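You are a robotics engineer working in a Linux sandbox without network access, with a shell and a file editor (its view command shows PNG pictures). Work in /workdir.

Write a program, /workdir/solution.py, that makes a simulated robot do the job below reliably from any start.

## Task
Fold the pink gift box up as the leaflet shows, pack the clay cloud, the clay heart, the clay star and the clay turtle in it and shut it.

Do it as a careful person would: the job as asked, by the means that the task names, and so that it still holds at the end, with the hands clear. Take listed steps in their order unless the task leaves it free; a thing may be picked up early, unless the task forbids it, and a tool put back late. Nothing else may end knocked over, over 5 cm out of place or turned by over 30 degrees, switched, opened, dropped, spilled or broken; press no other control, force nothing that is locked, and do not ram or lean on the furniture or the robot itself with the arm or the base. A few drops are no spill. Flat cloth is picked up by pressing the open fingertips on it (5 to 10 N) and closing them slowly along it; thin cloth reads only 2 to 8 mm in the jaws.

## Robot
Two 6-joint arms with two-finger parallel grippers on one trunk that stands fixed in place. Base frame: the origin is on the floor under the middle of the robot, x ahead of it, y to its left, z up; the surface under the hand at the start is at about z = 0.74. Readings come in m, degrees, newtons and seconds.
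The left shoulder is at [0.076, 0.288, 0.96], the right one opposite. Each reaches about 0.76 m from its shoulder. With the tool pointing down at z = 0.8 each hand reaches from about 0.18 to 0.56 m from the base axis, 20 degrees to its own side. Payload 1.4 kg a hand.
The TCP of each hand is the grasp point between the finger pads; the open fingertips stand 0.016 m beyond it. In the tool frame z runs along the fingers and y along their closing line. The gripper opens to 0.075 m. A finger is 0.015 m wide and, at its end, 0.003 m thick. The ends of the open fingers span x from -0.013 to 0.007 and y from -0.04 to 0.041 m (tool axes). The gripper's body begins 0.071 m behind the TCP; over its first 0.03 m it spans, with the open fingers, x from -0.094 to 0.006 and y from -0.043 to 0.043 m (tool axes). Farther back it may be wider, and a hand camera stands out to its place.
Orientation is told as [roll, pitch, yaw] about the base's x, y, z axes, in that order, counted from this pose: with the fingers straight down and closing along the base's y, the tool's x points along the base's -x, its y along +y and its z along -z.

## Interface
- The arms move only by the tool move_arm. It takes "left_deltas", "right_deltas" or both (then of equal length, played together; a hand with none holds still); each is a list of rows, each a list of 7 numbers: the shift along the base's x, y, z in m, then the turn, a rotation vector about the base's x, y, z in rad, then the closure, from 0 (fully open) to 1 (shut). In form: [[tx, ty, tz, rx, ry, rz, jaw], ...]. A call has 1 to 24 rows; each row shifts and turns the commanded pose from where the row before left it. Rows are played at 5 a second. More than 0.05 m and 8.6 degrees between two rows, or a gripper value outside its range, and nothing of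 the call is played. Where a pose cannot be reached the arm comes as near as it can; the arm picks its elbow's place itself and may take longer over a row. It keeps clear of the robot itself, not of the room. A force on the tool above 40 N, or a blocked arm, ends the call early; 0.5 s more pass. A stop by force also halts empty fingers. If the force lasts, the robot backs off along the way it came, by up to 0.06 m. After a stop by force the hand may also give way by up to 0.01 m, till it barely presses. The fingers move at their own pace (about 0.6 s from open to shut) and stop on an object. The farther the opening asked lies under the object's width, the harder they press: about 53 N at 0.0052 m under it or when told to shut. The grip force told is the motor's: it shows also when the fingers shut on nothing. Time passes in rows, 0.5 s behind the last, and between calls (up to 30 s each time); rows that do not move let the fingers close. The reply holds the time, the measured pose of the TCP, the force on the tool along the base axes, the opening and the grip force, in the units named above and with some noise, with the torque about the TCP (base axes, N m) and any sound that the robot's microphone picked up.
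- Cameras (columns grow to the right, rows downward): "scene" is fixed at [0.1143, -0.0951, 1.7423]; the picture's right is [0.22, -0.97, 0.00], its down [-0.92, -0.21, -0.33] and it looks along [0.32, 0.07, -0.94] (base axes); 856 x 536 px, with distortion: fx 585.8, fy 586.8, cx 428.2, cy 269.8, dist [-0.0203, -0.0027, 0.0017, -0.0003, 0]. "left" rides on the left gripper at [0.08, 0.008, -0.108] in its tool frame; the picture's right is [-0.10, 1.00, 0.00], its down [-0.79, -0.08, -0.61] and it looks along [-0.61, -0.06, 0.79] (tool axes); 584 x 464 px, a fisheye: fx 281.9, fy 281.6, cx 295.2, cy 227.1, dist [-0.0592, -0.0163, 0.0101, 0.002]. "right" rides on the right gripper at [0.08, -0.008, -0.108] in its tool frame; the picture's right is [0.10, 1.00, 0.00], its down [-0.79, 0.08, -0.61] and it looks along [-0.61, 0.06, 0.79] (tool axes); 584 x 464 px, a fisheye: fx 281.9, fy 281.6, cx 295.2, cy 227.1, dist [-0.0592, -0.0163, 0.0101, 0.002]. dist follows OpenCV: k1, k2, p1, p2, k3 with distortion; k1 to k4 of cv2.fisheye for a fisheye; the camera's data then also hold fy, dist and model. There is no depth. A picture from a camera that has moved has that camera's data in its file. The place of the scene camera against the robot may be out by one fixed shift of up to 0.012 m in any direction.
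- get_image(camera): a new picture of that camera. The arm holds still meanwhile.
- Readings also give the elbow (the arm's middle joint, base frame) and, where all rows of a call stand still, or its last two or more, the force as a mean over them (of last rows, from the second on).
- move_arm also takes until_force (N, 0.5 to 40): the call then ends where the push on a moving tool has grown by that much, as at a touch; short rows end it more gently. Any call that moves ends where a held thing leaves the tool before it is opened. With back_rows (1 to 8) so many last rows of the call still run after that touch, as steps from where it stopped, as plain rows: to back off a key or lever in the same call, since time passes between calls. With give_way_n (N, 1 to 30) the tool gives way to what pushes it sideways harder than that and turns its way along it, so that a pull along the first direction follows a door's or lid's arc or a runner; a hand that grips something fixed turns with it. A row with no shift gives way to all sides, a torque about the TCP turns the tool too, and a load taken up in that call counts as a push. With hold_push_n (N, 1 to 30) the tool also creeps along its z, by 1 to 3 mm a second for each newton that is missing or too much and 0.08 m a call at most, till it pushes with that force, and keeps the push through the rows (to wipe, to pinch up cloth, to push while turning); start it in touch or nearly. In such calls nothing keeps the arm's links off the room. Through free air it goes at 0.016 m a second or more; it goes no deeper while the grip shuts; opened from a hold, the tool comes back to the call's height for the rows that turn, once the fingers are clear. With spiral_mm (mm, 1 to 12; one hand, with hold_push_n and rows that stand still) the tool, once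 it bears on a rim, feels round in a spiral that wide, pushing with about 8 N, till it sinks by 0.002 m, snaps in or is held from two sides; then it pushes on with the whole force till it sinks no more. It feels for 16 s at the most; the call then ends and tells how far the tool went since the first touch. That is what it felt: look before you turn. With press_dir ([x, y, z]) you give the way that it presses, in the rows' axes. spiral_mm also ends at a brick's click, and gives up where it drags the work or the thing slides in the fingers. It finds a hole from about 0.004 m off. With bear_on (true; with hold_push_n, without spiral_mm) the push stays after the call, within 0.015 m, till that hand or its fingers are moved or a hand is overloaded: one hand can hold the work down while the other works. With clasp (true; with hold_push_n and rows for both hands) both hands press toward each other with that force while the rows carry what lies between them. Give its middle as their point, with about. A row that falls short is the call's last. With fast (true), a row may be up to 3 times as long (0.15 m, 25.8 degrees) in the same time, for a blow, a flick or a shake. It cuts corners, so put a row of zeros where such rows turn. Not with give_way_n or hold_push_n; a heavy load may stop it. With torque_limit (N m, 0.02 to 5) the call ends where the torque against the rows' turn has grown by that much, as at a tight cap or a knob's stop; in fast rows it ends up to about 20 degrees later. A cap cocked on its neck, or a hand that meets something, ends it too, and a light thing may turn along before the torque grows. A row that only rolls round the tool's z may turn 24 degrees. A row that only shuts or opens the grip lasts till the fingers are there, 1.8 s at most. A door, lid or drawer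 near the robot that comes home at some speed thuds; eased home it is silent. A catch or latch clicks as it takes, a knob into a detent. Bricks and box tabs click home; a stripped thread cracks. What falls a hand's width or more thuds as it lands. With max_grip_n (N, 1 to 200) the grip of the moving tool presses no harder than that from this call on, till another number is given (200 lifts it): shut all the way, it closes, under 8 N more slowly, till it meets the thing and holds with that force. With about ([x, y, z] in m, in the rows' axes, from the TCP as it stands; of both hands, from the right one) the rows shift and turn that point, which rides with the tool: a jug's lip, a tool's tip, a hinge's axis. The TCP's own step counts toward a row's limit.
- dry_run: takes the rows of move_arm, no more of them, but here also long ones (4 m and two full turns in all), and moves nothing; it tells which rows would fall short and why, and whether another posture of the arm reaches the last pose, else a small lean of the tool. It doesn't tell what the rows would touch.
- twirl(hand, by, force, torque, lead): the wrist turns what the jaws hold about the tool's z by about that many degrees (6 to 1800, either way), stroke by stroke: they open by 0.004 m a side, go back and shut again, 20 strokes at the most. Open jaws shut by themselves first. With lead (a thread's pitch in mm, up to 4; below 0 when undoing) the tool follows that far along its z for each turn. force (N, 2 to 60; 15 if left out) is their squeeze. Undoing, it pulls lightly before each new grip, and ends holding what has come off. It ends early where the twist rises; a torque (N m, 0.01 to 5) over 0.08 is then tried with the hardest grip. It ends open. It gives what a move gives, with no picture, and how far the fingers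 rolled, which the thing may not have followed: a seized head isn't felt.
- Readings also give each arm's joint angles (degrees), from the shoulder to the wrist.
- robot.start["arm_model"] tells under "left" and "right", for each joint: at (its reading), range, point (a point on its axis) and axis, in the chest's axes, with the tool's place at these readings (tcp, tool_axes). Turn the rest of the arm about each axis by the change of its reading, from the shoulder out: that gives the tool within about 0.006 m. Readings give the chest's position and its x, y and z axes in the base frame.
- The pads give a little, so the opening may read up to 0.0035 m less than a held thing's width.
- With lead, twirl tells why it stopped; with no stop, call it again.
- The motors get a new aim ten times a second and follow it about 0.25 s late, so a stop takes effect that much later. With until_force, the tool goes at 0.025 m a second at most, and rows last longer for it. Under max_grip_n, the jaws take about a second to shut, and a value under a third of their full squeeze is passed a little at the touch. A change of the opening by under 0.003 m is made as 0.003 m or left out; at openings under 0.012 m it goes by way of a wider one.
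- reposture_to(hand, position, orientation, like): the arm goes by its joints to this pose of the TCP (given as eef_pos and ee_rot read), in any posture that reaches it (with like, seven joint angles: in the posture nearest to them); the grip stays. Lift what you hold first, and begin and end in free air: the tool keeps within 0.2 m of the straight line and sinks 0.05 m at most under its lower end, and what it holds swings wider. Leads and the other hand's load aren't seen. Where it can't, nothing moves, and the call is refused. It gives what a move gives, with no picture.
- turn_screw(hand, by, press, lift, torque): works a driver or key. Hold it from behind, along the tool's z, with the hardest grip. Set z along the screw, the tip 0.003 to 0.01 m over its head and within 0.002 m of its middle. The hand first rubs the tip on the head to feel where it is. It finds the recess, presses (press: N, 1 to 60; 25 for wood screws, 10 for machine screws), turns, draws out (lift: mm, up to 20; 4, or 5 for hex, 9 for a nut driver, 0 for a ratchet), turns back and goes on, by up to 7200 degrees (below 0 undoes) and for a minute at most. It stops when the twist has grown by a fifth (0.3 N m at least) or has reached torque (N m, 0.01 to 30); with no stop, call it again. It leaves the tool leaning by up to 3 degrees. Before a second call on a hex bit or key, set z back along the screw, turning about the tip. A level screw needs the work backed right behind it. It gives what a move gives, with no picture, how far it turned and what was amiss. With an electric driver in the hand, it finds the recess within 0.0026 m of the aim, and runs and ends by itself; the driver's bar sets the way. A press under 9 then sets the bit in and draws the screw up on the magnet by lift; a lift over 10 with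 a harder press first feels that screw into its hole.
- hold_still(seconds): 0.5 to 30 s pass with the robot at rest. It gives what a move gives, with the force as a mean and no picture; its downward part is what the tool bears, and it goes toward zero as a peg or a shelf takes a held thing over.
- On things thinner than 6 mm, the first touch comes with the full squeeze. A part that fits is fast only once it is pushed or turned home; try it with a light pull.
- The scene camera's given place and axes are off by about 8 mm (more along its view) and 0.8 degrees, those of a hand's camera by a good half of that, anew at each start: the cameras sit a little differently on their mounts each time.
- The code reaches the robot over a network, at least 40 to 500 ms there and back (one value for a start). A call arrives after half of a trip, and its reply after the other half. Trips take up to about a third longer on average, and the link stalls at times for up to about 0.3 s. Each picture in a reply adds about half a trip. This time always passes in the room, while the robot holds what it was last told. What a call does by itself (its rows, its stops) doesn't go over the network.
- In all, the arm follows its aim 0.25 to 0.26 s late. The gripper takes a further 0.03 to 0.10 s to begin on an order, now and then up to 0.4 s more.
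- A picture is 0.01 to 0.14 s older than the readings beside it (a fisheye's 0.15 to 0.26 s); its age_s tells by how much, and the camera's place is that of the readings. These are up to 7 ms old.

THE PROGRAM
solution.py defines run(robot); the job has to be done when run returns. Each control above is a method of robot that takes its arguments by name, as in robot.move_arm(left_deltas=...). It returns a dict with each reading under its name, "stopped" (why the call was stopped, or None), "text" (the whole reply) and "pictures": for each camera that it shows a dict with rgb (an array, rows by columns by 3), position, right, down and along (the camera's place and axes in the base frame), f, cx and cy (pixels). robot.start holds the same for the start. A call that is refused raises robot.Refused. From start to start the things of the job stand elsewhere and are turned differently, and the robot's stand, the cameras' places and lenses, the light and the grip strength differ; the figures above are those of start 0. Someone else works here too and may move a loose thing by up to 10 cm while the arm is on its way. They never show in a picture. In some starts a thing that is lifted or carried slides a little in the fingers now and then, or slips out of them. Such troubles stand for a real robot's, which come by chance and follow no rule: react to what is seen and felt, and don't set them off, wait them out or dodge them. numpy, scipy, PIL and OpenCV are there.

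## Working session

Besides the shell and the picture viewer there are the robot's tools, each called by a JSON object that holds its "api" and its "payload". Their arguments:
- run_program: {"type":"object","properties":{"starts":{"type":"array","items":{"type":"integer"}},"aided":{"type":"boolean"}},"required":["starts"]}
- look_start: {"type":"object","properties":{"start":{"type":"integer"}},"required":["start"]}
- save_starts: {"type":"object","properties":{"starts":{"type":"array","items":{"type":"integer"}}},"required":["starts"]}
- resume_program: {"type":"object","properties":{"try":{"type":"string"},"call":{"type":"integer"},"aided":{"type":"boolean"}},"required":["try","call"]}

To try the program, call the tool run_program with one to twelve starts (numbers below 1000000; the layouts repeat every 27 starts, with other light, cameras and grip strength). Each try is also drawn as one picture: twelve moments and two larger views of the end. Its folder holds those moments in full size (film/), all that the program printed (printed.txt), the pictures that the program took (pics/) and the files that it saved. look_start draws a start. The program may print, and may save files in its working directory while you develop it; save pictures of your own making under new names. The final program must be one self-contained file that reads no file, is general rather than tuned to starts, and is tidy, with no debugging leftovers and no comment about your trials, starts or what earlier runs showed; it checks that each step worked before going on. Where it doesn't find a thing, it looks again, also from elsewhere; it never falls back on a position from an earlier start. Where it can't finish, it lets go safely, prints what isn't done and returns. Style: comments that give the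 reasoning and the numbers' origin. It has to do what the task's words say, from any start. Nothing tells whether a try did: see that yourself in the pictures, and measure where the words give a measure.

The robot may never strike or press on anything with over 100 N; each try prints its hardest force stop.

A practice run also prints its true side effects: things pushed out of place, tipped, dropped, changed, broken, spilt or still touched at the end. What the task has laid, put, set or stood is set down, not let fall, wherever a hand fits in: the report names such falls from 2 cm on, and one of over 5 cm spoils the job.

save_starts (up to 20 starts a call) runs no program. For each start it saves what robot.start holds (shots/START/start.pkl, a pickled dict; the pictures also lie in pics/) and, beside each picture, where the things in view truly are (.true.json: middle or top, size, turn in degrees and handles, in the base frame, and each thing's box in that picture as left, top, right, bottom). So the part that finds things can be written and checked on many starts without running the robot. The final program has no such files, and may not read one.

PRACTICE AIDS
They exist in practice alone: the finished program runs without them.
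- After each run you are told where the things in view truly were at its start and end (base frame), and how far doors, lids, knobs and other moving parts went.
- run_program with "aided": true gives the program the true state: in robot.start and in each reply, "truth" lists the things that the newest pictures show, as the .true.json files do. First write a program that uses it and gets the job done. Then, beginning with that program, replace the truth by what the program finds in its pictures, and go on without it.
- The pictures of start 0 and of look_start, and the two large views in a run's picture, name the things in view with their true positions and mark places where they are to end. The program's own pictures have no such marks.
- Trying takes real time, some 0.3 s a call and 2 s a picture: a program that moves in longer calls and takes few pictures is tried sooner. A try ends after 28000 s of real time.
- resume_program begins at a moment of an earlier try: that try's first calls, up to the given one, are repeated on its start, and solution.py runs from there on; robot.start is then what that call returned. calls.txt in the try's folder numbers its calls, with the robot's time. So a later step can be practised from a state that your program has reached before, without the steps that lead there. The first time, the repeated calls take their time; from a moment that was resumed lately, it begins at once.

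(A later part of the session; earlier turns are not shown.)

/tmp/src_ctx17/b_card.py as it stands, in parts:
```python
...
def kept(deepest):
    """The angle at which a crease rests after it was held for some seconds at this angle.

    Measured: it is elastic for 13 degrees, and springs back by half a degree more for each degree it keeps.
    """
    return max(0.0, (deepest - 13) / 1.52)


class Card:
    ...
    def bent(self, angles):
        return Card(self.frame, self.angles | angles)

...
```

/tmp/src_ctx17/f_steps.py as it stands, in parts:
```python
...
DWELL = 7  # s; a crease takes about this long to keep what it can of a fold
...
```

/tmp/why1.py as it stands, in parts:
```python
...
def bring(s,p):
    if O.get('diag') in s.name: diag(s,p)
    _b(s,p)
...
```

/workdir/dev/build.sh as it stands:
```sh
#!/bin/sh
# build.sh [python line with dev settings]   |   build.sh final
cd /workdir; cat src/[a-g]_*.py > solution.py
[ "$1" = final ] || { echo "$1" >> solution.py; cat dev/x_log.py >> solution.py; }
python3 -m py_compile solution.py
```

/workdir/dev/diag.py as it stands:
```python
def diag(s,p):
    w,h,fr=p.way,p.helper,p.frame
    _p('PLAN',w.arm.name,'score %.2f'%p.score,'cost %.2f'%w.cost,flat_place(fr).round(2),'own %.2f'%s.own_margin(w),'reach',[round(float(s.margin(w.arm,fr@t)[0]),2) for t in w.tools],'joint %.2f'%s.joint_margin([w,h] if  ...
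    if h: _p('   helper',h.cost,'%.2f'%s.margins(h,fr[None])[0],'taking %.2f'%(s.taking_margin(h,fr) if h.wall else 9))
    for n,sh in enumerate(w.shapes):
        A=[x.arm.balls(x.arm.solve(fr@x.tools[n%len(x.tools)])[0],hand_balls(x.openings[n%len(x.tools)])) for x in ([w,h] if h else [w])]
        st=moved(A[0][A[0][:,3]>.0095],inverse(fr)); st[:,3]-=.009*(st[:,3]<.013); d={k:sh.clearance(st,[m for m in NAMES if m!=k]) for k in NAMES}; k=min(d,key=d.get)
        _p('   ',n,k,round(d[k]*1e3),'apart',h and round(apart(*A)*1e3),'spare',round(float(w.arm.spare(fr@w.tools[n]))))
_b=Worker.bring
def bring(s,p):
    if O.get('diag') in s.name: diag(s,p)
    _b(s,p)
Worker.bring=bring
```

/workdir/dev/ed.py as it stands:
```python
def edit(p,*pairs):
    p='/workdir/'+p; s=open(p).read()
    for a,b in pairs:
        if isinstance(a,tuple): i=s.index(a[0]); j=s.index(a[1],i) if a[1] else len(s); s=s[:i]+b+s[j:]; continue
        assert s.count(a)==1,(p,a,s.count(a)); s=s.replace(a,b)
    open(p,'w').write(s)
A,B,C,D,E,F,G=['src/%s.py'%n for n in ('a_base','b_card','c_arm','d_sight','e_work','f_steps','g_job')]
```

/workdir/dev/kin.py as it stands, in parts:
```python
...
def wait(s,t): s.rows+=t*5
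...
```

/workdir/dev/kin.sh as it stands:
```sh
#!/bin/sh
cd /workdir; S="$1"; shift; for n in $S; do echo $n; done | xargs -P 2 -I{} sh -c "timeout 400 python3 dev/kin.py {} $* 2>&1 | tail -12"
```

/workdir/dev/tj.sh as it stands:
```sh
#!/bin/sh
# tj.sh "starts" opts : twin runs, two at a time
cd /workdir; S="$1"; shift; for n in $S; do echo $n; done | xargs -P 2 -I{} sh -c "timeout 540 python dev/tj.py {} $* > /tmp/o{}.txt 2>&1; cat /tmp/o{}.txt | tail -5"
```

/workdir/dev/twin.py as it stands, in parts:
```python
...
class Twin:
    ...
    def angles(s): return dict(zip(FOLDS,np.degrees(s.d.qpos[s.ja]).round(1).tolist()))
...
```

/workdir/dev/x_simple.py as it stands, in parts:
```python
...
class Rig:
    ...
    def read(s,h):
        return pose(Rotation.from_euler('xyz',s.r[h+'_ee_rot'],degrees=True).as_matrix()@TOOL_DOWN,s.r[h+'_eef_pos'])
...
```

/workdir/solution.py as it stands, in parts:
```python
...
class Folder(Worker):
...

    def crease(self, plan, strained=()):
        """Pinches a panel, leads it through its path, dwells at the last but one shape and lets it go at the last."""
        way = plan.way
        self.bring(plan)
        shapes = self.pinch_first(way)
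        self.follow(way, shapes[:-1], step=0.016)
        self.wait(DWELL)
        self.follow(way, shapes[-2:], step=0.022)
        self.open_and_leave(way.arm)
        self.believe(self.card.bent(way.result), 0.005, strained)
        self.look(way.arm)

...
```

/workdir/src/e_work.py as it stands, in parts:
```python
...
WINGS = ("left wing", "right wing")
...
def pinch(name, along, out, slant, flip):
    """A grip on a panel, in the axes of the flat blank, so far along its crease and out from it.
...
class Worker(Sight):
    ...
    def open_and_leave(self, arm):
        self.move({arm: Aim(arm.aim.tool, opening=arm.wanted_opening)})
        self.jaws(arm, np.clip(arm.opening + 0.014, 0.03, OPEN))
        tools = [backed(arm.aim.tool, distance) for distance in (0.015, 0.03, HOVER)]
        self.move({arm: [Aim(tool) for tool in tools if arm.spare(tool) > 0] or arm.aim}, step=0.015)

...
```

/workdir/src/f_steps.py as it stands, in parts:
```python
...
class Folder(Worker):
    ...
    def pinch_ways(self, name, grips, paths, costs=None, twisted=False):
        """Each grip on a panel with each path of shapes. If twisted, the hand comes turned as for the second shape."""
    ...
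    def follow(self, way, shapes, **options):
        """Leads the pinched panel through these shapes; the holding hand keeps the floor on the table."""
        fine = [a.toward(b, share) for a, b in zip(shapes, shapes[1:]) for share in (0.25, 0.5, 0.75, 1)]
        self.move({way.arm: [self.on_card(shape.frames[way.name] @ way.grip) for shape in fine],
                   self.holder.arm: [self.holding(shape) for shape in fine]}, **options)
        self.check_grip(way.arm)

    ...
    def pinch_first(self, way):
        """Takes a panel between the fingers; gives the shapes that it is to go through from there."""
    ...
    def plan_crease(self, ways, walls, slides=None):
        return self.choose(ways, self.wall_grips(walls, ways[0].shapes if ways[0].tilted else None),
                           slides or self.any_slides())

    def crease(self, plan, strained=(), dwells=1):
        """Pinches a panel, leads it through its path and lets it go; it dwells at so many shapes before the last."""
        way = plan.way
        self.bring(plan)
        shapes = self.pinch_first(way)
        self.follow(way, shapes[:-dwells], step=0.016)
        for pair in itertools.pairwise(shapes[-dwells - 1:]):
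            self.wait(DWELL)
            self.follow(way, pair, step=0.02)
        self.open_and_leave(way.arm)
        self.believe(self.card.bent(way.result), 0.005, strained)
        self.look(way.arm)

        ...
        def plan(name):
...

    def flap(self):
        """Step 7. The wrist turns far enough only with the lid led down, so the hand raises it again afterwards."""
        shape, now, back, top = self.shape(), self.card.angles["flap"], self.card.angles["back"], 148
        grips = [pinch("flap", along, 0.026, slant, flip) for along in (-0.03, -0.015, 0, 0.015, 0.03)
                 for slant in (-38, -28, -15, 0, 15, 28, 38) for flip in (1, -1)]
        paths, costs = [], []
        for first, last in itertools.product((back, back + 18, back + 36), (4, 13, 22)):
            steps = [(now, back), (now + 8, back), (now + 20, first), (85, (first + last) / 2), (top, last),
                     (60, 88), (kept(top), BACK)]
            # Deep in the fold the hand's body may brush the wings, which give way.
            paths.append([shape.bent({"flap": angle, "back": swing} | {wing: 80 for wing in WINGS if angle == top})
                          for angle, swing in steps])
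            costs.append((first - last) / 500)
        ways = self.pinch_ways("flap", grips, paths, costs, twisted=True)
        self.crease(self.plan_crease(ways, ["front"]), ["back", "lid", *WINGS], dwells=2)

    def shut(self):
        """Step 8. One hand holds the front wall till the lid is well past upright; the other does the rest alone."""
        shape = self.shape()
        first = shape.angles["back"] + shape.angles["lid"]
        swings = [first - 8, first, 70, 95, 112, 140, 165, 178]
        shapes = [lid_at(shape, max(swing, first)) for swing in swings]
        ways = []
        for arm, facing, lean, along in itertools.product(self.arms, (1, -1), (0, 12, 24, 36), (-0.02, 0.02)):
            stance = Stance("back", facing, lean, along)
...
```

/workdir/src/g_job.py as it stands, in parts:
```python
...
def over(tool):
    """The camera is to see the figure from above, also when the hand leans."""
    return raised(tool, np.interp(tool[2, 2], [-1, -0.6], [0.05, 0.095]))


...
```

```bash
cd /workdir; pkill -f dev/kin.py; cat > /tmp/e1.py <<'E'
exec(open('/workdir/dev/ed.py').read())
edit(F,(("    def crease(self, plan, strained=(), dwells=1):","        self.open_and_leave(way.arm)"),'''    def crease(self, plan, strained=()):
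        """Pinches a panel, leads it through its path, dwells at the last but one shape and lets it go at the last."""
        way = plan.way
        self.bring(plan)
        shapes = self.pinch_first(way)
        self.follow(way, shapes[:-1], step=0.016)
        self.wait(DWELL)
        self.follow(way, shapes[-2:], step=0.022)
'''),
(("    def flap(self):","    def shut(self):"),'''    def flap(self):
        """Step 7. The wrist turns far enough only if the lid is led down as the flap comes over."""
        shape, now, back, top = self.shape(), self.card.angles["flap"], self.card.angles["back"], 150
        grips = [pinch("flap", along, 0.025, slant, flip) for along in (-0.02, 0, 0.02)
                 for slant in (-38, -28, -15, 0, 15, 28, 38) for flip in (1, -1)]
        paths, costs = [], []
        for first, last in itertools.product((back, back + 18, back + 36), (BACK - 14, BACK - 20)):
            steps = [(now, back), (now + 8, back), (now + 20, first), (85, (first + last) / 2), (top, last),
                     (kept(top), min(back, BACK))]
            # Deep in the fold the hand's body may brush the wings, which give way.
            paths.append([shape.bent({"flap": angle, "back": swing} | {wing: 80 for wing in WINGS if angle == top})
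                          for angle, swing in steps])
            costs.append((first - back) / 800 + (BACK - 14 - last) / 40)
        ways = self.pinch_ways("flap", grips, paths, costs, twisted=True)
        self.crease(self.plan_crease(ways, ["front"]), ["back", "lid", *WINGS])

'''))
E
python /tmp/e1.py; (nohup dev/kin.sh "9 14 16 0 1 13" > /tmp/kin_all.txt 2>&1 &); sleep 240; sed 's/ pu.*rafisi:/ rafisi:/' /tmp/kin_all.txt
```

```text
14 ok 58s robot 1168s rafisi:1.00 rarisi:0.86 fo4ea:0.57 fo3ea:0.54 fo2ea:0.41 fo1ea:-0.02 rafr:0.64 rofrov:0.80 raba:0.71 belewi:0.62 beriwi:0.42 befl:0.60 pacl:1.00 pahe past patu shli:0.40
9 ok 63s robot 1133s rafisi:0.93 ralesi:0.87 fo4ea:0.67 fo3ea:0.65 fo2ea:0.32 fo1ea:0.38 rafr:0.42 rofrov:0.79 raba:0.77 belewi:0.63 beriwi:0.43 befl:0.58 past:1.00 patu pahe pacl shli:0.38
0 ok 64s robot 1141s rafisi:0.92 ralesi:0.87 fo4ea:0.67 fo3ea:0.65 fo2ea:0.06 fo1ea:0.28 rafr:0.42 rofrov:0.40 raba:0.77 belewi:0.31 beriwi:0.38 befl:0.59 past:1.00 patu pacl pahe shli:0.47
16 ok 85s robot 1085s rafisi:0.90 ralesi:0.86 fo4ea:0.67 fo3ea:0.64 fo2ea:0.38 fo1ea:0.36 rafr:0.47 rofrov:0.47 raba:0.77 belewi:0.60 beriwi:0.40 befl:0.57 pahe:0.88 past pacl patu shli:0.77
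1 ok 58s robot 1078s rafisi:0.93 rarisi:0.87 fo4ea:0.58 fo3ea:0.65 fo2ea:0.23 fo1ea:0.34 rafr:0.42 rofrov:0.75 raba:0.73 belewi:0.63 beriwi:0.43 befl:0.58 pacl:0.87 patu pahe past shli:0.58
13 ok 55s robot 1077s rafisi:0.92 ralesi:0.87 fo4ea:0.67 fo3ea:0.64 fo2ea:0.22 fo1ea:0.39 rafr:0.45 rofrov:0.79 raba:0.71 belewi:0.62 beriwi:0.43 befl:0.58 pacl:0.87 pahe past patu shli:0.77
```

```bash
cd /workdir; timeout 400 dev/tj.sh "4 0" stop=first | cut -c1-200; dev/build.sh "GUARD=True; PEEK=True; MOVEPEEK=['shut','lead']; STOP=lambda s,r,name: len(TROUBLES)>=3"
```

```text
WARNING: Nan, Inf or huge value in QACC at DOF 57. The simulation is unstable. Time = 129.1160.
```

```bash
cd /workdir; pkill -f dev/tj.py; for n in 4 0; do echo == $n; grep -v "^   " /tmp/tw$n/log.txt | cut -c1-170 | tail -14; done; tail -c 300 solution.py; grep -n "^GUARD=True" solution.py
```

```text
== 4
  figs heart [337 411][ 6 -9] star [ 567 -139][-5 -2] turtle [298 -96][4 3] cloud [350 305][-2 -3]
  survey [-2. -0.  0.] leaflet [0.43 0.21 0.52 0.62] left_end 0.41 [[-0.3, 0.3, 0.3, 0.4, -1.2, -0.6], [0.0, 0.1, -0.2, -0.1, 0.5, 1.2]]
STEP 41 t=58 putting the turtle aside
  state [  0.3     0.078 -11.991] 
  figs heart [330 417][-1 -3] star [ 567 -139][-5 -2] turtle [263 411][ 0 -3] cloud [350 307][-2 -1]
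STEP 58 t=84 putting the star aside
  state [  0.301   0.078 -11.864] 
  figs heart [330 417][-1 -3] star [264  62][-1 -1] turtle [263 411][ 0 -3] cloud [350 307][-2 -1]
STEP 75 t=112 putting the star aside
  state [  0.301   0.079 -11.93 ] 
  figs heart [330 417][-1 -3] star [389 384][ 0 -2] turtle [263 411][ 0 -3] cloud [353 307][ 1 -1]
STEP 93 t=146 raising the first side
DEV STOP before raising the first side
wall 35 peak 13 {'front': -0.0, 'rim': 0.0, 'inner': 0.0, 'back': 0.0, 'lid': -0.0, 'flap': 0.0, 'left side': 0.0, 'left front ear': 0.0, 'left back ear': 0.0, 'left wing
== 0
  figs heart [263 360][ 0 -3] star [ 486 -348][-4  0] turtle [ 661 -237][-5 -1] cloud [349 404][ 5 -7]
STEP 604 t=102 putting the turtle aside
Trouble in putting the turtle aside: no way to carry the turtle
  state [ 0.351 -0.079  2.889] 
  figs heart [499  87][-6 -3] star [ 486 -348][-4  0] turtle [ 661 -237][-5 -1] cloud [462 227][-5 -5]
STEP 675 t=38 putting the cloud aside
  state [ 0.351 -0.079  2.889] 
  figs heart [503  89][-2 -1] star [ 486 -348][-4  0] turtle [ 661 -237][-5 -1] cloud [341 410][-2 -1]
STEP 692 t=62 putting the heart aside
  state [ 0.351 -0.079  2.889] 
  figs heart [263 359][ 0 -3] star [ 486 -348][-4  0] turtle [ 661 -237][-5 -1] cloud [341 410][-2 -1]
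STEP 710 t=95 putting the turtle aside
Not done: putting the turtle aside, and what follows it.
wall 207 peak 23 {'front': -14.4, 'rim': 77.9, 'inner': 55.2, 'back': -92.1, 'lid': -90.6, 'flap': -46.8, 'left side': 99.9, 'left front ear': 56.2, 'left back ear': -42.
return 'rolling the front over',lambda: s.lock(*m),['front','rim','inner']
    return _next2(s)
Job.next_step=next2
_run=run
class SystemExit_(Exception): pass
def run(robot):
    try: _run(robot)
    except SystemExit_: pass
    except Exception: print(traceback.format_exc()[-1200:])
    dump(JOB)
2255:GUARD=True; PEEK=True; MOVEPEEK=['shut','lead']; STOP=lambda s,r,name: len(TROUBLES)>=3
```

{"api": "run_program", "payload": {"starts": [0,1,2,4,5,8,9,13,14,16,19,20], "aided": true}}

```text
start 0: the program ran to its end; ended at 1994 s after 1046 calls; force stops 0; side effects: none; picture: runs/063_start0/film.png
truly, at the start (base frame, m): pink gift box middle [0.353, -0.079, 0.741], turned -87.0 degrees; clay cloud middle [0.467, 0.232, 0.749], turned -117.0 degrees; pink gift box inside top [0.354, -0.079, 0.743], turned -87.0 degrees; clay heart middle [0.505, 0.09, 0.749], turned -57.0 degrees; clay star middle [0.49, -0.348, 0.749], turned -131.0 degrees; clay turtle middle [0.666, -0.236, 0.749], turned 84.0 degrees; pink gift box left side middle [0.348, 0.023, 0.741], turned to -0.0 degrees (shut 90.0, open 0.0); pink gift box right side middle [0.357, -0.181, 0.741], turned to -0.0 degrees (shut 90.0, open 0.0); pink gift box right front ear middle [0.25, -0.186, 0.741], turned to -0.0 degrees (shut 90.0, open 0.0); pink gift box left front ear middle [0.241, 0.018, 0.741], turned to -0.0 degrees (shut 90.0, open 0.0); pink gift box left back ear middle [0.455, 0.028, 0.741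], turned to 0.0 degrees (shut 90.0, open 0.0); pink gift box right back ear middle [0.464, -0.176, 0.741], turned to 0.0 degrees (shut 90.0, open 0.0); pink gift box front wall middle [0.245, -0.084, 0.741], turned to -0.0 degrees (shut 90.0, open 0.0); pink gift box wall top middle [0.217, -0.085, 0.741], turned to -0.0 degrees (shut 90.0, open 0.0); pink gift box inner wall middle [0.188, -0.087, 0.741], turned to 0.0 degrees (shut 90.0, open 0.0); pink gift box back wall middle [0.46, -0.074, 0.741], turned to -0.0 degrees (shut 90.0, open 0.0)
truly, at the end (base frame, m): pink gift box middle [0.437, -0.094, 0.741], turned -166.0 degrees; clay cloud middle [0.437, -0.124, 0.752], turned 1.0 degrees; pink gift box inside top [0.437, -0.095, 0.743], turned -166.0 degrees; clay heart middle [0.477, -0.09, 0.752], turned -122.0 degrees; clay star middle [0.374, -0.076, 0.752], turned -2.0 degrees; clay turtle middle [0.389, -0.131, 0.752], turned 105.0 degrees; pink gift box right lid wing middle [0.404, -0.261, 0.831], turned to 89.0 degrees (shut 90.0, open 0.0); pink gift box lid flap middle [0.483, -0.278, 0.895], turned to 89.1 degrees (shut 90.0, open 0.0); pink gift box lid middle [0.478, -0.259, 0.819], turned to 47.8 degrees (shut 90.0, open 0.0); pink gift box right back ear middle [0.41, -0.181, 0.767], turned to 89.3 degrees (shut 90.0, open 0.0); pink gift box right side middle [0.363, -0.112, 0.767], turned to 91.0 degrees (shut 90.0, open 0.0); pink gift box back wall middle [0.463, -0.197, 0.747], turned to 12.2 degrees (shut 90.0, open 0.0); pink gift box left lid wing middle [0.546, -0.226, 0.831], turned to 85.1 degrees (shut 90.0, open 0.0); pink gift box left back ear middle [0.502, -0.158, 0.767], turned to 89.4 degrees (shut 90.0, open 0.0);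 pink gift box right front ear middle [0.373, -0.029, 0.767], turned to 89.6 degrees (shut 90.0, open 0.0); pink gift box wall top middle [0.418, -0.018, 0.793], turned to 89.4 degrees (shut 90.0, open 0.0)
truly, parts that move: pink gift box left side turns from 90 (shut) to 0 (open) degrees: -0 at the start, -0 to 150.5 on the way, 90.6 at the end; pink gift box right side turns from 90 (shut) to 0 (open) degrees: -0 at the start, -0.5 to 148.4 on the way, 91 at the end; pink gift box right front ear turns from 90 (shut) to 0 (open) degrees: -0 at the start, -27.8 to 142.2 on the way, 89.6 at the end; pink gift box left front ear turns from 90 (shut) to 0 (open) degrees: -0 at the start, -35 to 141 on the way, 89.6 at the end; pink gift box left back ear turns from 90 (shut) to 0 (open) degrees: 0 at the start, -35.4 to 152.1 on the way, 89.4 at the end; pink gift box right back ear turns from 90 (shut) to 0 (open) degrees: 0 at the start, -27.9 to 151.9 on the way, 89.3 at the end; pink gift box front wall turns from 90 (shut) to 0 (open) degrees: -0 at the start, -0.3 to 90.7 on the way, 89.5 at the end; pink gift box wall top turns from 90 (shut) to 0 (open) degrees: -0 at the start, -0.7 to 97.9 on the way, 89.4 at the end
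Trouble in shutting the lid: no way to reach it
Trouble in shutting the lid: the left hand cannot reach that far
Not done: shutting the lid, and what follows it.

start 1: the program ran to its end; ended at 462 s after 215 calls; force stops 0; side effects: none; picture: runs/063_start1/film.png
truly, at the start (base frame, m): pink gift box middle [0.334, -0.034, 0.741], turned -106.0 degrees; clay cloud middle [0.365, 0.286, 0.749], turned -68.0 degrees; pink gift box inside top [0.335, -0.034, 0.743], turned -106.0 degrees; clay heart middle [0.432, 0.156, 0.749], turned 53.0 degrees; clay star middle [0.586, -0.293, 0.749], turned 86.0 degrees; clay turtle middle [0.5, -0.25, 0.749], turned -169.0 degrees; pink gift box left front ear middle [0.257, 0.093, 0.741], turned to -0.0 degrees (shut 90.0, open 0.0); pink gift box front wall middle [0.23, -0.005, 0.741], turned to -0.0 degrees (shut 90.0, open 0.0); pink gift box wall top middle [0.202, 0.002, 0.741], turned to -0.0 degrees (shut 90.0, open 0.0); pink gift box left side middle [0.361, 0.064, 0.741], turned to -0.0 degrees (shut 90.0, open 0.0); pink gift box inner wall middle [0.175, 0.01, 0.741], turned to 0.0 degrees (shut 90.0, open 0.0); pink gift box right front ear middle [0.203, -0.104, 0.741], turned to -0.0 degrees (shut 90.0, open 0.0); pink gift box left back ear middle [0.464, 0.036, 0.741], turned to 0.0 degrees (shut 90.0, open 0.0); pink gift box right side middle [0.306, -0.132, 0.741], turned to -0.0 degrees (shut 90.0, open 0.0); pink gift box back wall middle [0.437, -0.063, 0.741], turned to -0.0 degrees (shut 90.0, open 0.0); pink gift box right back ear middle [0.409, -0.161, 0.741], turned to 0.0 degrees (shut 90.0, open 0.0)
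truly, at the end (base frame, m): pink gift box middle [0.329, -0.035, 0.742], turned -106.0 degrees; clay cloud middle [0.365, 0.286, 0.749], turned -68.0 degrees; pink gift box inside top [0.331, -0.036, 0.743], turned -106.0 degrees; clay heart middle [0.352, 0.404, 0.749], turned -20.0 degrees; clay turtle middle [0.425, 0.403, 0.749], turned -67.0 degrees; pink gift box right side middle [0.301, -0.133, 0.744], turned to 5.0 degrees (shut 90.0, open 0.0); pink gift box right front ear middle [0.198, -0.104, 0.744], turned to 0.1 degrees (shut 90.0, open 0.0); pink gift box left front ear middle [0.253, 0.088, 0.756], turned to -0.1 degrees (shut 90.0, open 0.0); pink gift box right back ear middle [0.404, -0.163, 0.744], turned to 0.1 degrees (shut 90.0, open 0.0); pink gift box left side middle [0.356, 0.059, 0.756], turned to 34.6 degrees (shut 90.0, open 0.0); pink gift box right lid wing middle [0.508, -0.182, 0.742], turned to 1.4 degrees (shut 90.0, open 0.0); pink gift box front wall middle [0.226, -0.006, 0.742], turned to 0.7 degrees (shut 90.0, open 0.0); pink gift box back wall middle [0.432, -0.065, 0.742], turned to -0.0 degrees (shut 90.0, open 0.0); pink gift box inner wall middle [0.171, 0.01, 0.742], turned to -0.7 degrees (shut 90.0, open 0.0); pink gift box wall top middle [0.198, 0.002, 0.742], turned to -0.6 degrees (shut 90.0, open 0.0); pink gift box left back ear middle [0.459, 0.029, 0.756], turned to 0.1 degrees (shut 90.0, open 0.0)
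truly, parts that move: pink gift box left front ear turns from 90 (shut) to 0 (open) degrees: -0 at the start, -0.4 to -0 on the way, -0.1 at the end; pink gift box front wall turns from 90 (shut) to 0 (open) degrees: -0 at the start, -0 to 2 on the way, 0.7 at the end; pink gift box wall top turns from 90 (shut) to 0 (open) degrees: -0 at the start, -2.7 to -0 on the way, -0.6 at the end; pink gift box left side turns from 90 (shut) to 0 (open) degrees: -0 at the start, -0.1 to 70.8 on the way, 34.6 at the end; pink gift box inner wall turns from 90 (shut) to 0 (open) degrees: 0 at the start, -2.3 to 0 on the way, -0.7 at the end; pink gift box right front ear turns from 90 (shut) to 0 (open) degrees: -0 at the start, -0 to 0.1 on the way, 0.1 at the end; pink gift box left back ear turns from 90 (shut) to 0 (open) degrees: 0 at the start, -0.4 to 0.1 on the way, 0.1 at the end; pink gift box right side turns from 90 (shut) to 0 (open) degrees: -0 at the start, -0 to 25.1 on the way, 5 at the end
Trouble in putting the star aside: stopped in row 3 (right hand): the held thing left the tool; the commanded pose is now the meas
Trouble in raising the first side: the blank slips off the finger
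Trouble in raising the first side: no way to reach it
DEV STOP before raising the first side

start 2: the program ran to its end; ended at 287 s after 167 calls; force stops 0; side effects: none; picture: runs/063_start2/film.png
truly, at the start (base frame, m): pink gift box middle [0.339, -0.055, 0.741], turned -101.0 degrees; clay cloud middle [0.514, 0.209, 0.749], turned 104.0 degrees; pink gift box inside top [0.341, -0.055, 0.743], turned -101.0 degrees; clay heart middle [0.359, 0.214, 0.749], turned -60.0 degrees; clay star middle [0.741, -0.218, 0.749], turned 155.0 degrees; clay turtle middle [0.514, -0.263, 0.749], turned -30.0 degrees; pink gift box right side middle [0.32, -0.155, 0.741], turned to -0.0 degrees (shut 90.0, open 0.0); pink gift box right back ear middle [0.425, -0.175, 0.741], turned to 0.0 degrees (shut 90.0, open 0.0); pink gift box right front ear middle [0.214, -0.134, 0.741], turned to -0.0 degrees (shut 90.0, open 0.0)
truly, at the end (base frame, m): pink gift box middle [0.34, -0.055, 0.741], turned -101.0 degrees; clay cloud middle [0.404, 0.399, 0.749], turned -153.0 degrees; pink gift box inside top [0.342, -0.055, 0.743], turned -101.0 degrees; clay heart middle [0.322, 0.398, 0.749], turned -120.0 degrees; clay star middle [0.61, -0.229, 0.749], turned 144.0 degrees; clay turtle middle [0.514, -0.263, 0.749], turned -30.0 degrees; pink gift box right side middle [0.32, -0.155, 0.742], turned to 0.0 degrees (shut 90.0, open 0.0); pink gift box right front ear middle [0.215, -0.134, 0.742], turned to 0.0 degrees (shut 90.0, open 0.0); pink gift box right back ear middle [0.425, -0.176, 0.742], turned to 0.0 degrees (shut 90.0, open 0.0); pink gift box left front ear middle [0.254, 0.066, 0.742], turned to 0.0 degrees (shut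 90.0, open 0.0); pink gift box front wall middle [0.235, -0.034, 0.742], turned to 0.0 degrees (shut 90.0, open 0.0); pink gift box wall top middle [0.206, -0.029, 0.742], turned to -0.0 degrees (shut 90.0, open 0.0); pink gift box right lid wing middle [0.531, -0.186, 0.742], turned to -0.0 degrees (shut 90.0, open 0.0); pink gift box back wall middle [0.445, -0.076, 0.742], turned to 0.0 degrees (shut 90.0, open 0.0); pink gift box inner wall middle [0.179, -0.023, 0.742], turned to -0.0 degrees (shut 90.0, open 0.0); pink gift box left side middle [0.36, 0.045, 0.741], turned to -0.0 degrees (shut 90.0, open 0.0)
truly, parts that move: pink gift box right side turns from 90 (shut) to 0 (open) degrees: -0 at the start, -0 to -0 on the way, 0 at the end; pink gift box right back ear turns from 90 (shut) to 0 (open) degrees: 0 at the start, 0 to 0 on the way, 0 at the end; pink gift box right front ear turns from 90 (shut) to 0 (open) degrees: -0 at the start, -0 to -0 on the way, 0 at the end; pink gift box left front ear turns from 90 (shut) to 0 (open) degrees: -0 at the start, -0 to -0 on the way, 0 at the end; pink gift box left side turns from 90 (shut) to 0 (open) degrees: -0 at the start, -0 to -0 on the way, -0 at the end; pink gift box inner wall turns from 90 (shut) to 0 (open) degrees: 0 at the start, 0 to 0 on the way, -0 at the end; pink gift box wall top turns from 90 (shut) to 0 (open) degrees: -0 at the start, -0 to -0 on the way, -0 at the end; pink gift box front wall turns from 90 (shut) to 0 (open) degrees: -0 at the start, -0 to -0 on the way, 0 at the end
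Trouble in putting the star aside: the star is not in the right hand
Trouble in putting the star aside: the star is not in the right hand
Trouble in putting the star aside: the star is not in the right hand
DEV STOP before putting the star aside

start 4: the program ran to its end; ended at 260 s after 141 calls; force stops 0; side effects: none; picture: runs/063_start4/film.png
truly, at the start (base frame, m): pink gift box middle [0.302, 0.079, 0.741], turned -102.0 degrees; clay cloud middle [0.352, 0.308, 0.749], turned -136.0 degrees; pink gift box inside top [0.303, 0.079, 0.743], turned -102.0 degrees; clay heart middle [0.331, 0.42, 0.749], turned -89.0 degrees; clay star middle [0.572, -0.137, 0.749], turned 153.0 degrees; clay turtle middle [0.294, -0.099, 0.749], turned -35.0 degrees; pink gift box left front ear middle [0.217, 0.201, 0.741], turned to -0.0 degrees (shut 90.0, open 0.0); pink gift box left side middle [0.322, 0.179, 0.741], turned to -0.0 degrees (shut 90.0, open 0.0); pink gift box left back ear middle [0.427, 0.158, 0.741], turned to 0.0 degrees (shut 90.0, open 0.0); pink gift box front wall middle [0.197, 0.101, 0.741], turned to -0.0 degrees (shut 90.0, open 0.0); pink gift box wall top middle [0.168, 0.107, 0.741], turned to -0.0 degrees (shut 90.0, open 0.0); pink gift box inner wall middle [0.14, 0.112, 0.741], turned to -0.0 degrees (shut 90.0, open 0.0); pink gift box back wall middle [0.407, 0.058, 0.741], turned to -0.0 degrees (shut 90.0, open 0.0); box leaflet middle [0.595, 0.403, 0.873], turned -106.0 degrees; pink gift box left lid wing middle [0.528, 0.127, 0.741], turned to 0.0 degrees (shut 90.0, open 0.0); pink gift box right front ear middle [0.176, 0.001, 0.741], turned to -0.0 degrees (shut 90.0, open 0.0)
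truly, at the end (base frame, m): pink gift box middle [0.302, 0.079, 0.741], turned -102.0 degrees; clay cloud middle [0.352, 0.308, 0.749], turned -136.0 degrees; pink gift box inside top [0.303, 0.079, 0.743], turned -102.0 degrees; clay heart middle [0.331, 0.42, 0.749], turned -89.0 degrees; clay star middle [0.511, -0.176, 0.749], turned -45.0 degrees; clay turtle middle [0.262, 0.352, 0.749], turned 10.0 degrees; pink gift box left front ear middle [0.217, 0.201, 0.741], turned to -0.0 degrees (shut 90.0, open 0.0); pink gift box left side middle [0.322, 0.179, 0.741], turned to -0.0 degrees (shut 90.0, open 0.0); pink gift box front wall middle [0.197, 0.101, 0.741], turned to -0.0 degrees (shut 90.0, open 0.0); pink gift box wall top middle [0.168, 0.107, 0.741], turned to -0.0 degrees (shut 90.0, open 0.0); pink gift box inner wall middle [0.14, 0.112, 0.741], turned to -0.0 degrees (shut 90.0, open 0.0); pink gift box left back ear middle [0.427, 0.158, 0.741], turned to 0.0 degrees (shut 90.0, open 0.0); pink gift box back wall middle [0.407, 0.058, 0.741], turned to -0.0 degrees (shut 90.0, open 0.0); pink gift box right side middle [0.281, -0.021, 0.741], turned to -0.0 degrees (shut 90.0, open 0.0); box leaflet middle [0.595, 0.403, 0.873], turned -106.0 degrees; pink gift box right back ear middle [0.386, -0.042, 0.741], turned to 0.0 degrees (shut 90.0, open 0.0)
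truly, parts that move: pink gift box left front ear turns from 90 (shut) to 0 (open) degrees: -0 at the start, -0 to -0 on the way, -0 at the end; pink gift box left side turns from 90 (shut) to 0 (open) degrees: -0 at the start, -0 to -0 on the way, -0 at the end; pink gift box left back ear turns from 90 (shut) to 0 (open) degrees: 0 at the start, 0 to 0 on the way, 0 at the end; pink gift box front wall turns from 90 (shut) to 0 (open) degrees: -0 at the start, -0 to -0 on the way, -0 at the end; pink gift box wall top turns from 90 (shut) to 0 (open) degrees: -0 at the start, -0 to -0 on the way, -0 at the end; pink gift box inner wall turns from 90 (shut) to 0 (open) degrees: -0 at the start, -0 to -0 on the way, -0 at the end; pink gift box back wall turns from 90 (shut) to 0 (open) degrees: -0 at the start, -0 to -0 on the way, -0 at the end; pink gift box left lid wing turns from 90 (shut) to 0 (open) degrees: 0 at the start, 0 to 0 on the way, 0 at the end
Trouble in putting the star aside: the star is not in the right hand
Trouble in putting the star aside: stopped in row 1 (right hand): the held thing left the tool; the commanded pose is now the meas
Trouble in putting the star aside: the star is not in the right hand
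DEV STOP before putting the star aside

start 5: the program ran to its end; ended at 1218 s after 640 calls; force stops 0; side effects: none; picture: runs/063_start5/film.png
truly, at the start (base frame, m): pink gift box middle [0.371, 0.045, 0.741], turned -103.0 degrees; clay cloud middle [0.484, 0.327, 0.749], turned 79.0 degrees; pink gift box inside top [0.373, 0.045, 0.743], turned -103.0 degrees; clay heart middle [0.391, 0.229, 0.749], turned -161.0 degrees; clay star middle [0.471, -0.209, 0.749], turned 44.0 degrees; clay turtle middle [0.549, -0.179, 0.749], turned 47.0 degrees; pink gift box right side middle [0.347, -0.054, 0.741], turned to -0.0 degrees (shut 90.0, open 0.0); pink gift box left side middle [0.394, 0.144, 0.741], turned to -0.0 degrees (shut 90.0, open 0.0); pink gift box left front ear middle [0.29, 0.169, 0.741], turned to -0.0 degrees (shut 90.0, open 0.0); pink gift box right front ear middle [0.243, -0.029, 0.741], turned to -0.0 degrees (shut 90.0, open 0.0); pink gift box right back ear middle [0.451, -0.079, 0.741], turned to 0.0 degrees (shut 90.0, open 0.0); pink gift box front wall middle [0.267, 0.07, 0.741], turned to -0.0 degrees (shut 90.0, open 0.0); pink gift box wall top middle [0.238, 0.076, 0.741], turned to -0.0 degrees (shut 90.0, open 0.0); pink gift box left back ear middle [0.498, 0.12, 0.741], turned to 0.0 degrees (shut 90.0, open 0.0); pink gift box inner wall middle [0.211, 0.083, 0.741], turned to 0.0 degrees (shut 90.0, open 0.0); pink gift box back wall middle [0.475, 0.02, 0.741], turned to -0.0 degrees (shut 90.0, open 0.0)
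truly, at the end (base frame, m): pink gift box middle [0.438, -0.064, 0.741], turned -172.0 degrees; clay cloud middle [0.484, 0.327, 0.749], turned 79.0 degrees; pink gift box inside top [0.438, -0.066, 0.743], turned -172.0 degrees; clay heart middle [0.259, 0.413, 0.749], turned -84.0 degrees; clay star middle [0.418, 0.41, 0.749], turned -30.0 degrees; clay turtle middle [0.338, 0.409, 0.749], turned -111.0 degrees; pink gift box right lid wing middle [0.393, -0.259, 0.823], turned to 92.5 degrees (shut 90.0, open 0.0); pink gift box lid flap middle [0.472, -0.312, 0.86], turned to 88.1 degrees (shut 90.0, open 0.0); pink gift box lid middle [0.464, -0.255, 0.804], turned to -1.2 degrees (shut 90.0, open 0.0); pink gift box right back ear middle [0.401, -0.149, 0.767], turned to 89.3 degrees (shut 90.0, open 0.0); pink gift box left lid wing middle [0.534, -0.239, 0.823], turned to 91.7 degrees (shut 90.0, open 0.0); pink gift box back wall middle [0.452, -0.167, 0.754], turned to 30.1 degrees (shut 90.0, open 0.0); pink gift box right side middle [0.362, -0.075, 0.767], turned to 89.6 degrees (shut 90.0, open 0.0); pink gift box left back ear middle [0.496, -0.135, 0.767], turned to 89.9 degrees (shut 90.0, open 0.0); pink gift box wall top middle [0.427, 0.013, 0.793], turned to 89.4 degrees (shut 90.0, open 0.0); pink gift box front wall middle [0.426, 0.017, 0.767], turned to 89.4 degrees (shut 90.0, open 0.0)
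truly, parts that move: pink gift box right side turns from 90 (shut) to 0 (open) degrees: -0 at the start, -0 to 146.8 on the way, 89.6 at the end; pink gift box left side turns from 90 (shut) to 0 (open) degrees: -0 at the start, -0.3 to 148.8 on the way, 90.6 at the end; pink gift box left front ear turns from 90 (shut) to 0 (open) degrees: -0 at the start, -28.8 to 142.1 on the way, 89.6 at the end; pink gift box right front ear turns from 90 (shut) to 0 (open) degrees: -0 at the start, -24 to 142.6 on the way, 89.6 at the end; pink gift box right back ear turns from 90 (shut) to 0 (open) degrees: 0 at the start, -24.4 to 151.7 on the way, 89.3 at the end; pink gift box front wall turns from 90 (shut) to 0 (open) degrees: -0 at the start, -0 to 90.9 on the way, 89.4 at the end; pink gift box wall top turns from 90 (shut) to 0 (open) degrees: -0 at the start, -0 to 97.6 on the way, 89.4 at the end; pink gift box left back ear turns from 90 (shut) to 0 (open) degrees: 0 at the start, -29.3 to 152.7 on the way, 89.9 at the end
Trouble in putting the turtle aside: the turtle is not in the right hand
Trouble in bending the left wing: the right hand has no hold of the card
Trouble in bending the left wing: no way to reach it
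DEV STOP before packing the cloud

start 8: the program ran to its end; ended at 644 s after 361 calls; force stops 0; side effects: none; picture: runs/063_start8/film.png
truly, at the start (base frame, m): pink gift box middle [0.397, 0.055, 0.741], turned -116.0 degrees; clay cloud middle [0.445, 0.261, 0.749], turned -111.0 degrees; pink gift box inside top [0.399, 0.054, 0.743], turned -116.0 degrees; clay heart middle [0.334, 0.28, 0.749], turned -35.0 degrees; clay star middle [0.606, -0.211, 0.749], turned 177.0 degrees; clay turtle middle [0.757, -0.126, 0.749], turned 41.0 degrees; pink gift box left front ear middle [0.344, 0.193, 0.741], turned to -0.0 degrees (shut 90.0, open 0.0); pink gift box wall top middle [0.274, 0.113, 0.741], turned to -0.0 degrees (shut 90.0, open 0.0); pink gift box front wall middle [0.3, 0.101, 0.741], turned to -0.0 degrees (shut 90.0, open 0.0); pink gift box inner wall middle [0.248, 0.126, 0.741], turned to 0.0 degrees (shut 90.0, open 0.0); pink gift box left side middle [0.441, 0.147, 0.741], turned to -0.0 degrees (shut 90.0, open 0.0); pink gift box right front ear middle [0.256, 0.009, 0.741], turned to -0.0 degrees (shut 90.0, open 0.0); pink gift box left back ear middle [0.537, 0.101, 0.741], turned to 0.0 degrees (shut 90.0, open 0.0); pink gift box right side middle [0.353, -0.037, 0.741], turned to -0.0 degrees (shut 90.0, open 0.0); pink gift box back wall middle [0.494, 0.008, 0.741], turned to -0.0 degrees (shut 90.0, open 0.0); pink gift box right back ear middle [0.449, -0.083, 0.741], turned to 0.0 degrees (shut 90.0, open 0.0)
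truly, at the end (base frame, m): pink gift box middle [0.485, 0.07, 0.741], turned -152.0 degrees; clay cloud middle [0.265, 0.412, 0.749], turned -92.0 degrees; pink gift box inside top [0.486, 0.069, 0.743], turned -152.0 degrees; clay heart middle [0.334, 0.287, 0.749], turned -47.0 degrees; clay star middle [0.416, 0.407, 0.749], turned 3.0 degrees; clay turtle middle [0.337, 0.414, 0.749], turned -151.0 degrees; pink gift box inner wall middle [0.409, 0.216, 0.743], turned to 0.0 degrees (shut 90.0, open 0.0); pink gift box wall top middle [0.422, 0.191, 0.742], turned to 0.0 degrees (shut 90.0, open 0.0); pink gift box right front ear middle [0.4, 0.118, 0.772], turned to 82.7 degrees (shut 90.0, open 0.0); pink gift box front wall middle [0.435, 0.165, 0.742], turned to 0.7 degrees (shut 90.0, open 0.0); pink gift box left front ear middle [0.509, 0.204, 0.767], turned to -9.8 degrees (shut 90.0, open 0.0); pink gift box right lid wing middle [0.503, -0.16, 0.756], turned to 1.3 degrees (shut 90.0, open 0.0); pink gift box right back ear middle [0.462, -0.063, 0.766], turned to -3.7 degrees (shut 90.0, open 0.0); pink gift box right side middle [0.413, 0.032, 0.767], turned to 78.5 degrees (shut 90.0, open 0.0); pink gift box left side middle [0.554, 0.107, 0.767], turned to 86.6 degrees (shut 90.0, open 0.0); pink gift box lid middle [0.583, -0.114, 0.755], turned to -1.7 degrees (shut 90.0, open 0.0)
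truly, parts that move: pink gift box left front ear turns from 90 (shut) to 0 (open) degrees: -0 at the start, -24.6 to -0 on the way, -9.8 at the end; pink gift box wall top turns from 90 (shut) to 0 (open) degrees: -0 at the start, -0 to -0 on the way, 0 at the end; pink gift box front wall turns from 90 (shut) to 0 (open) degrees: -0 at the start, -0 to 2.3 on the way, 0.7 at the end; pink gift box inner wall turns from 90 (shut) to 0 (open) degrees: 0 at the start, 0 to 0 on the way, 0 at the end; pink gift box left side turns from 90 (shut) to 0 (open) degrees: -0 at the start, -0 to 147 on the way, 86.6 at the end; pink gift box right front ear turns from 90 (shut) to 0 (open) degrees: -0 at the start, -17.9 to 141.3 on the way, 82.7 at the end; pink gift box left back ear turns from 90 (shut) to 0 (open) degrees: 0 at the start, -25 to 0 on the way, -10 at the end; pink gift box right side turns from 90 (shut) to 0 (open) degrees: -0 at the start, -0 to 142.6 on the way, 78.5 at the end
Trouble in putting the turtle aside: stopped in row 3 (left hand): the held thing left the tool; the commanded pose is now the mea
Trouble in putting the star aside: stopped in row 3 (left hand): the held thing left the tool; the commanded pose is now the measu
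Trouble in folding 3 ears: stopped in row 6 (right hand): the held thing left the tool; the commanded pose is now the measured one
DEV STOP before folding 3 ears

start 9: the program ran to its end; ended at 425 s after 230 calls; force stops 1, the hardest at 40 N; side effects: none; picture: runs/063_start9/film.png
truly, at the start (base frame, m): pink gift box middle [0.364, -0.062, 0.741], turned -93.0 degrees; clay cloud middle [0.415, 0.217, 0.749], turned 173.0 degrees; pink gift box inside top [0.365, -0.062, 0.743], turned -93.0 degrees; clay heart middle [0.53, 0.111, 0.749], turned 108.0 degrees; clay star middle [0.685, -0.208, 0.749], turned 128.0 degrees; clay turtle middle [0.528, -0.243, 0.749], turned 2.0 degrees; pink gift box right side middle [0.358, -0.164, 0.741], turned to -0.0 degrees (shut 90.0, open 0.0); pink gift box right front ear middle [0.25, -0.157, 0.741], turned to -0.0 degrees (shut 90.0, open 0.0); pink gift box right back ear middle [0.464, -0.17, 0.741], turned to 0.0 degrees (shut 90.0, open 0.0); pink gift box left front ear middle [0.263, 0.047, 0.741], turned to -0.0 degrees (shut 90.0, open 0.0); pink gift box front wall middle [0.257, -0.055, 0.741], turned to -0.0 degrees (shut 90.0, open 0.0); pink gift box left side middle [0.37, 0.04, 0.741], turned to -0.0 degrees (shut 90.0, open 0.0); pink gift box wall top middle [0.228, -0.054, 0.741], turned to -0.0 degrees (shut 90.0, open 0.0); pink gift box back wall middle [0.471, -0.068, 0.741], turned to -0.0 degrees (shut 90.0, open 0.0); pink gift box inner wall middle [0.199, -0.052, 0.741], turned to 0.0 degrees (shut 90.0, open 0.0); pink gift box left back ear middle [0.476, 0.034, 0.741], turned to 0.0 degrees (shut 90.0, open 0.0)
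truly, at the end (base frame, m): pink gift box middle [0.364, -0.062, 0.742], turned -93.0 degrees; clay cloud middle [0.276, 0.404, 0.749], turned -97.0 degrees; pink gift box inside top [0.365, -0.062, 0.743], turned -93.0 degrees; clay star middle [0.431, 0.396, 0.749], turned 101.0 degrees; clay turtle middle [0.324, -0.028, 0.752], turned 56.0 degrees; pink gift box right front ear middle [0.25, -0.157, 0.742], turned to 0.0 degrees (shut 90.0, open 0.0); pink gift box right side middle [0.358, -0.164, 0.741], turned to -0.0 degrees (shut 90.0, open 0.0); pink gift box left front ear middle [0.263, 0.047, 0.742], turned to 0.0 degrees (shut 90.0, open 0.0); pink gift box front wall middle [0.257, -0.055, 0.742], turned to 0.0 degrees (shut 90.0, open 0.0); pink gift box wall top middle [0.228, -0.053, 0.742], turned to -0.0 degrees (shut 90.0, open 0.0); pink gift box right back ear middle [0.464, -0.17, 0.741], turned to 0.0 degrees (shut 90.0, open 0.0); pink gift box inner wall middle [0.199, -0.052, 0.742], turned to -0.0 degrees (shut 90.0, open 0.0); pink gift box left side middle [0.37, 0.04, 0.742], turned to 0.0 degrees (shut 90.0, open 0.0); pink gift box back wall middle [0.471, -0.068, 0.742], turned to -0.0 degrees (shut 90.0, open 0.0); pink gift box left back ear middle [0.476, 0.034, 0.742], turned to 0.0 degrees (shut 90.0, open 0.0); pink gift box right lid wing middle [0.57, -0.166, 0.741], turned to -0.0 degrees (shut 90.0, open 0.0)
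truly, parts that move: pink gift box right side turns from 90 (shut) to 0 (open) degrees: -0 at the start, -0 to -0 on the way, -0 at the end; pink gift box right front ear turns from 90 (shut) to 0 (open) degrees: -0 at the start, -0 to -0 on the way, 0 at the end; pink gift box right back ear turns from 90 (shut) to 0 (open) degrees: 0 at the start, 0 to 0 on the way, 0 at the end; pink gift box left front ear turns from 90 (shut) to 0 (open) degrees: -0 at the start, -0 to -0 on the way, 0 at the end; pink gift box front wall turns from 90 (shut) to 0 (open) degrees: -0 at the start, -0 to -0 on the way, 0 at the end; pink gift box left side turns from 90 (shut) to 0 (open) degrees: -0 at the start, -0 to -0 on the way, 0 at the end; pink gift box wall top turns from 90 (shut) to 0 (open) degrees: -0 at the start, -0 to -0 on the way, -0 at the end; pink gift box back wall turns from 90 (shut) to 0 (open) degrees: -0 at the start, -0 to -0 on the way, -0 at the end
Trouble in putting the star aside: the star does not stay where it was seen
Trouble in putting the star aside: the star does not stay where it was seen
Trouble in putting the turtle aside: stopped in row 4 (left hand): the force on the tool passed its limit at 40 N (the readings ar
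DEV STOP before putting the turtle aside

start 13: the program ran to its end; ended at 1674 s after 873 calls; force stops 0; side effects: giftbox lid is still touched; giftbox flap is still touched; picture: runs/063_start13/film.png
truly, at the start (base frame, m): pink gift box middle [0.378, -0.087, 0.741], turned -105.0 degrees; clay cloud middle [0.455, 0.301, 0.749], turned -113.0 degrees; pink gift box inside top [0.38, -0.088, 0.743], turned -105.0 degrees; clay heart middle [0.412, 0.19, 0.749], turned -172.0 degrees; clay star middle [0.486, -0.284, 0.749], turned 160.0 degrees; clay turtle middle [0.418, -0.284, 0.749], turned 179.0 degrees; pink gift box left front ear middle [0.3, 0.039, 0.741], turned to -0.0 degrees (shut 90.0, open 0.0); pink gift box right side middle [0.352, -0.186, 0.741], turned to -0.0 degrees (shut 90.0, open 0.0); pink gift box right front ear middle [0.248, -0.158, 0.741], turned to -0.0 degrees (shut 90.0, open 0.0); pink gift box inner wall middle [0.219, -0.045, 0.741], turned to 0.0 degrees (shut 90.0, open 0.0); pink gift box wall top middle [0.247, -0.052, 0.741], turned to -0.0 degrees (shut 90.0, open 0.0); pink gift box right back ear middle [0.455, -0.213, 0.741], turned to 0.0 degrees (shut 90.0, open 0.0); pink gift box front wall middle [0.274, -0.06, 0.741], turned to -0.0 degrees (shut 90.0, open 0.0); pink gift box left side middle [0.404, 0.012, 0.741], turned to -0.0 degrees (shut 90.0, open 0.0); pink gift box back wall middle [0.482, -0.115, 0.741], turned to -0.0 degrees (shut 90.0, open 0.0); pink gift box right lid wing middle [0.56, -0.23, 0.741], turned to 0.0 degrees (shut 90.0, open 0.0)
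truly, at the end (base frame, m): pink gift box middle [0.22, -0.104, 0.746], turned -80.0 degrees; clay cloud middle [0.252, -0.146, 0.757], turned -100.0 degrees; pink gift box inside top [0.221, -0.104, 0.748], turned -80.0 degrees; clay heart middle [0.266, -0.047, 0.759], turned 46.0 degrees; clay star middle [0.225, -0.066, 0.757], turned 90.0 degrees; clay turtle middle [0.285, -0.138, 0.759], turned 91.0 degrees; pink gift box lid middle [0.347, -0.082, 0.854], turned to 53.3 degrees (shut 90.0, open 0.0); pink gift box lid flap middle [0.333, -0.085, 0.938], turned to 71.8 degrees (shut 90.0, open 0.0); pink gift box right lid wing middle [0.341, -0.157, 0.858], turned to 87.5 degrees (shut 90.0, open 0.0); pink gift box left lid wing middle [0.315, -0.014, 0.859], turned to 88.2 degrees (shut 90.0, open 0.0); pink gift box back wall middle [0.321, -0.086, 0.764], turned to 30.1 degrees (shut 90.0, open 0.0); pink gift box right back ear middle [0.305, -0.138, 0.775], turned to 86.9 degrees (shut 90.0, open 0.0); pink gift box left back ear middle [0.287, -0.043, 0.776], turned to 89.4 degrees (shut 90.0, open 0.0); pink gift box right side middle [0.232, -0.18, 0.771], turned to 89.5 degrees (shut 90.0, open 0.0); pink gift box left side middle [0.205, -0.029, 0.772], turned to 90.0 degrees (shut 90.0, open 0.0); pink gift box wall top middle [0.14, -0.119, 0.793], turned to 87.5 degrees (shut 90.0, open 0.0)
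truly, parts that move: pink gift box left front ear turns from 90 (shut) to 0 (open) degrees: -0 at the start, -31 to 141.4 on the way, 89.6 at the end; pink gift box right side turns from 90 (shut) to 0 (open) degrees: -0 at the start, -0 to 149.2 on the way, 89.5 at the end; pink gift box right front ear turns from 90 (shut) to 0 (open) degrees: -0 at the start, -30.5 to 141.4 on the way, 89.6 at the end; pink gift box inner wall turns from 90 (shut) to 0 (open) degrees: 0 at the start, -0.9 to 111.8 on the way, 94.8 at the end; pink gift box wall top turns from 90 (shut) to 0 (open) degrees: -0 at the start, -1.5 to 97.7 on the way, 87.5 at the end; pink gift box right back ear turns from 90 (shut) to 0 (open) degrees: 0 at the start, -31 to 150.8 on the way, 86.9 at the end; pink gift box front wall turns from 90 (shut) to 0 (open) degrees: -0 at the start, -0.1 to 90.7 on the way, 89.5 at the end; pink gift box left side turns from 90 (shut) to 0 (open) degrees: -0 at the start, -0.3 to 149.4 on the way, 90 at the end
Trouble in raising the first side: the left hand cannot reach that far
Trouble in shutting the lid: the card does not look as it should
Trouble in shutting the lid: the card does not look as it should
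DEV STOP before shutting the lid

start 14: the program ran to its end; ended at 404 s after 240 calls; force stops 0; side effects: none; picture: runs/063_start14/film.png
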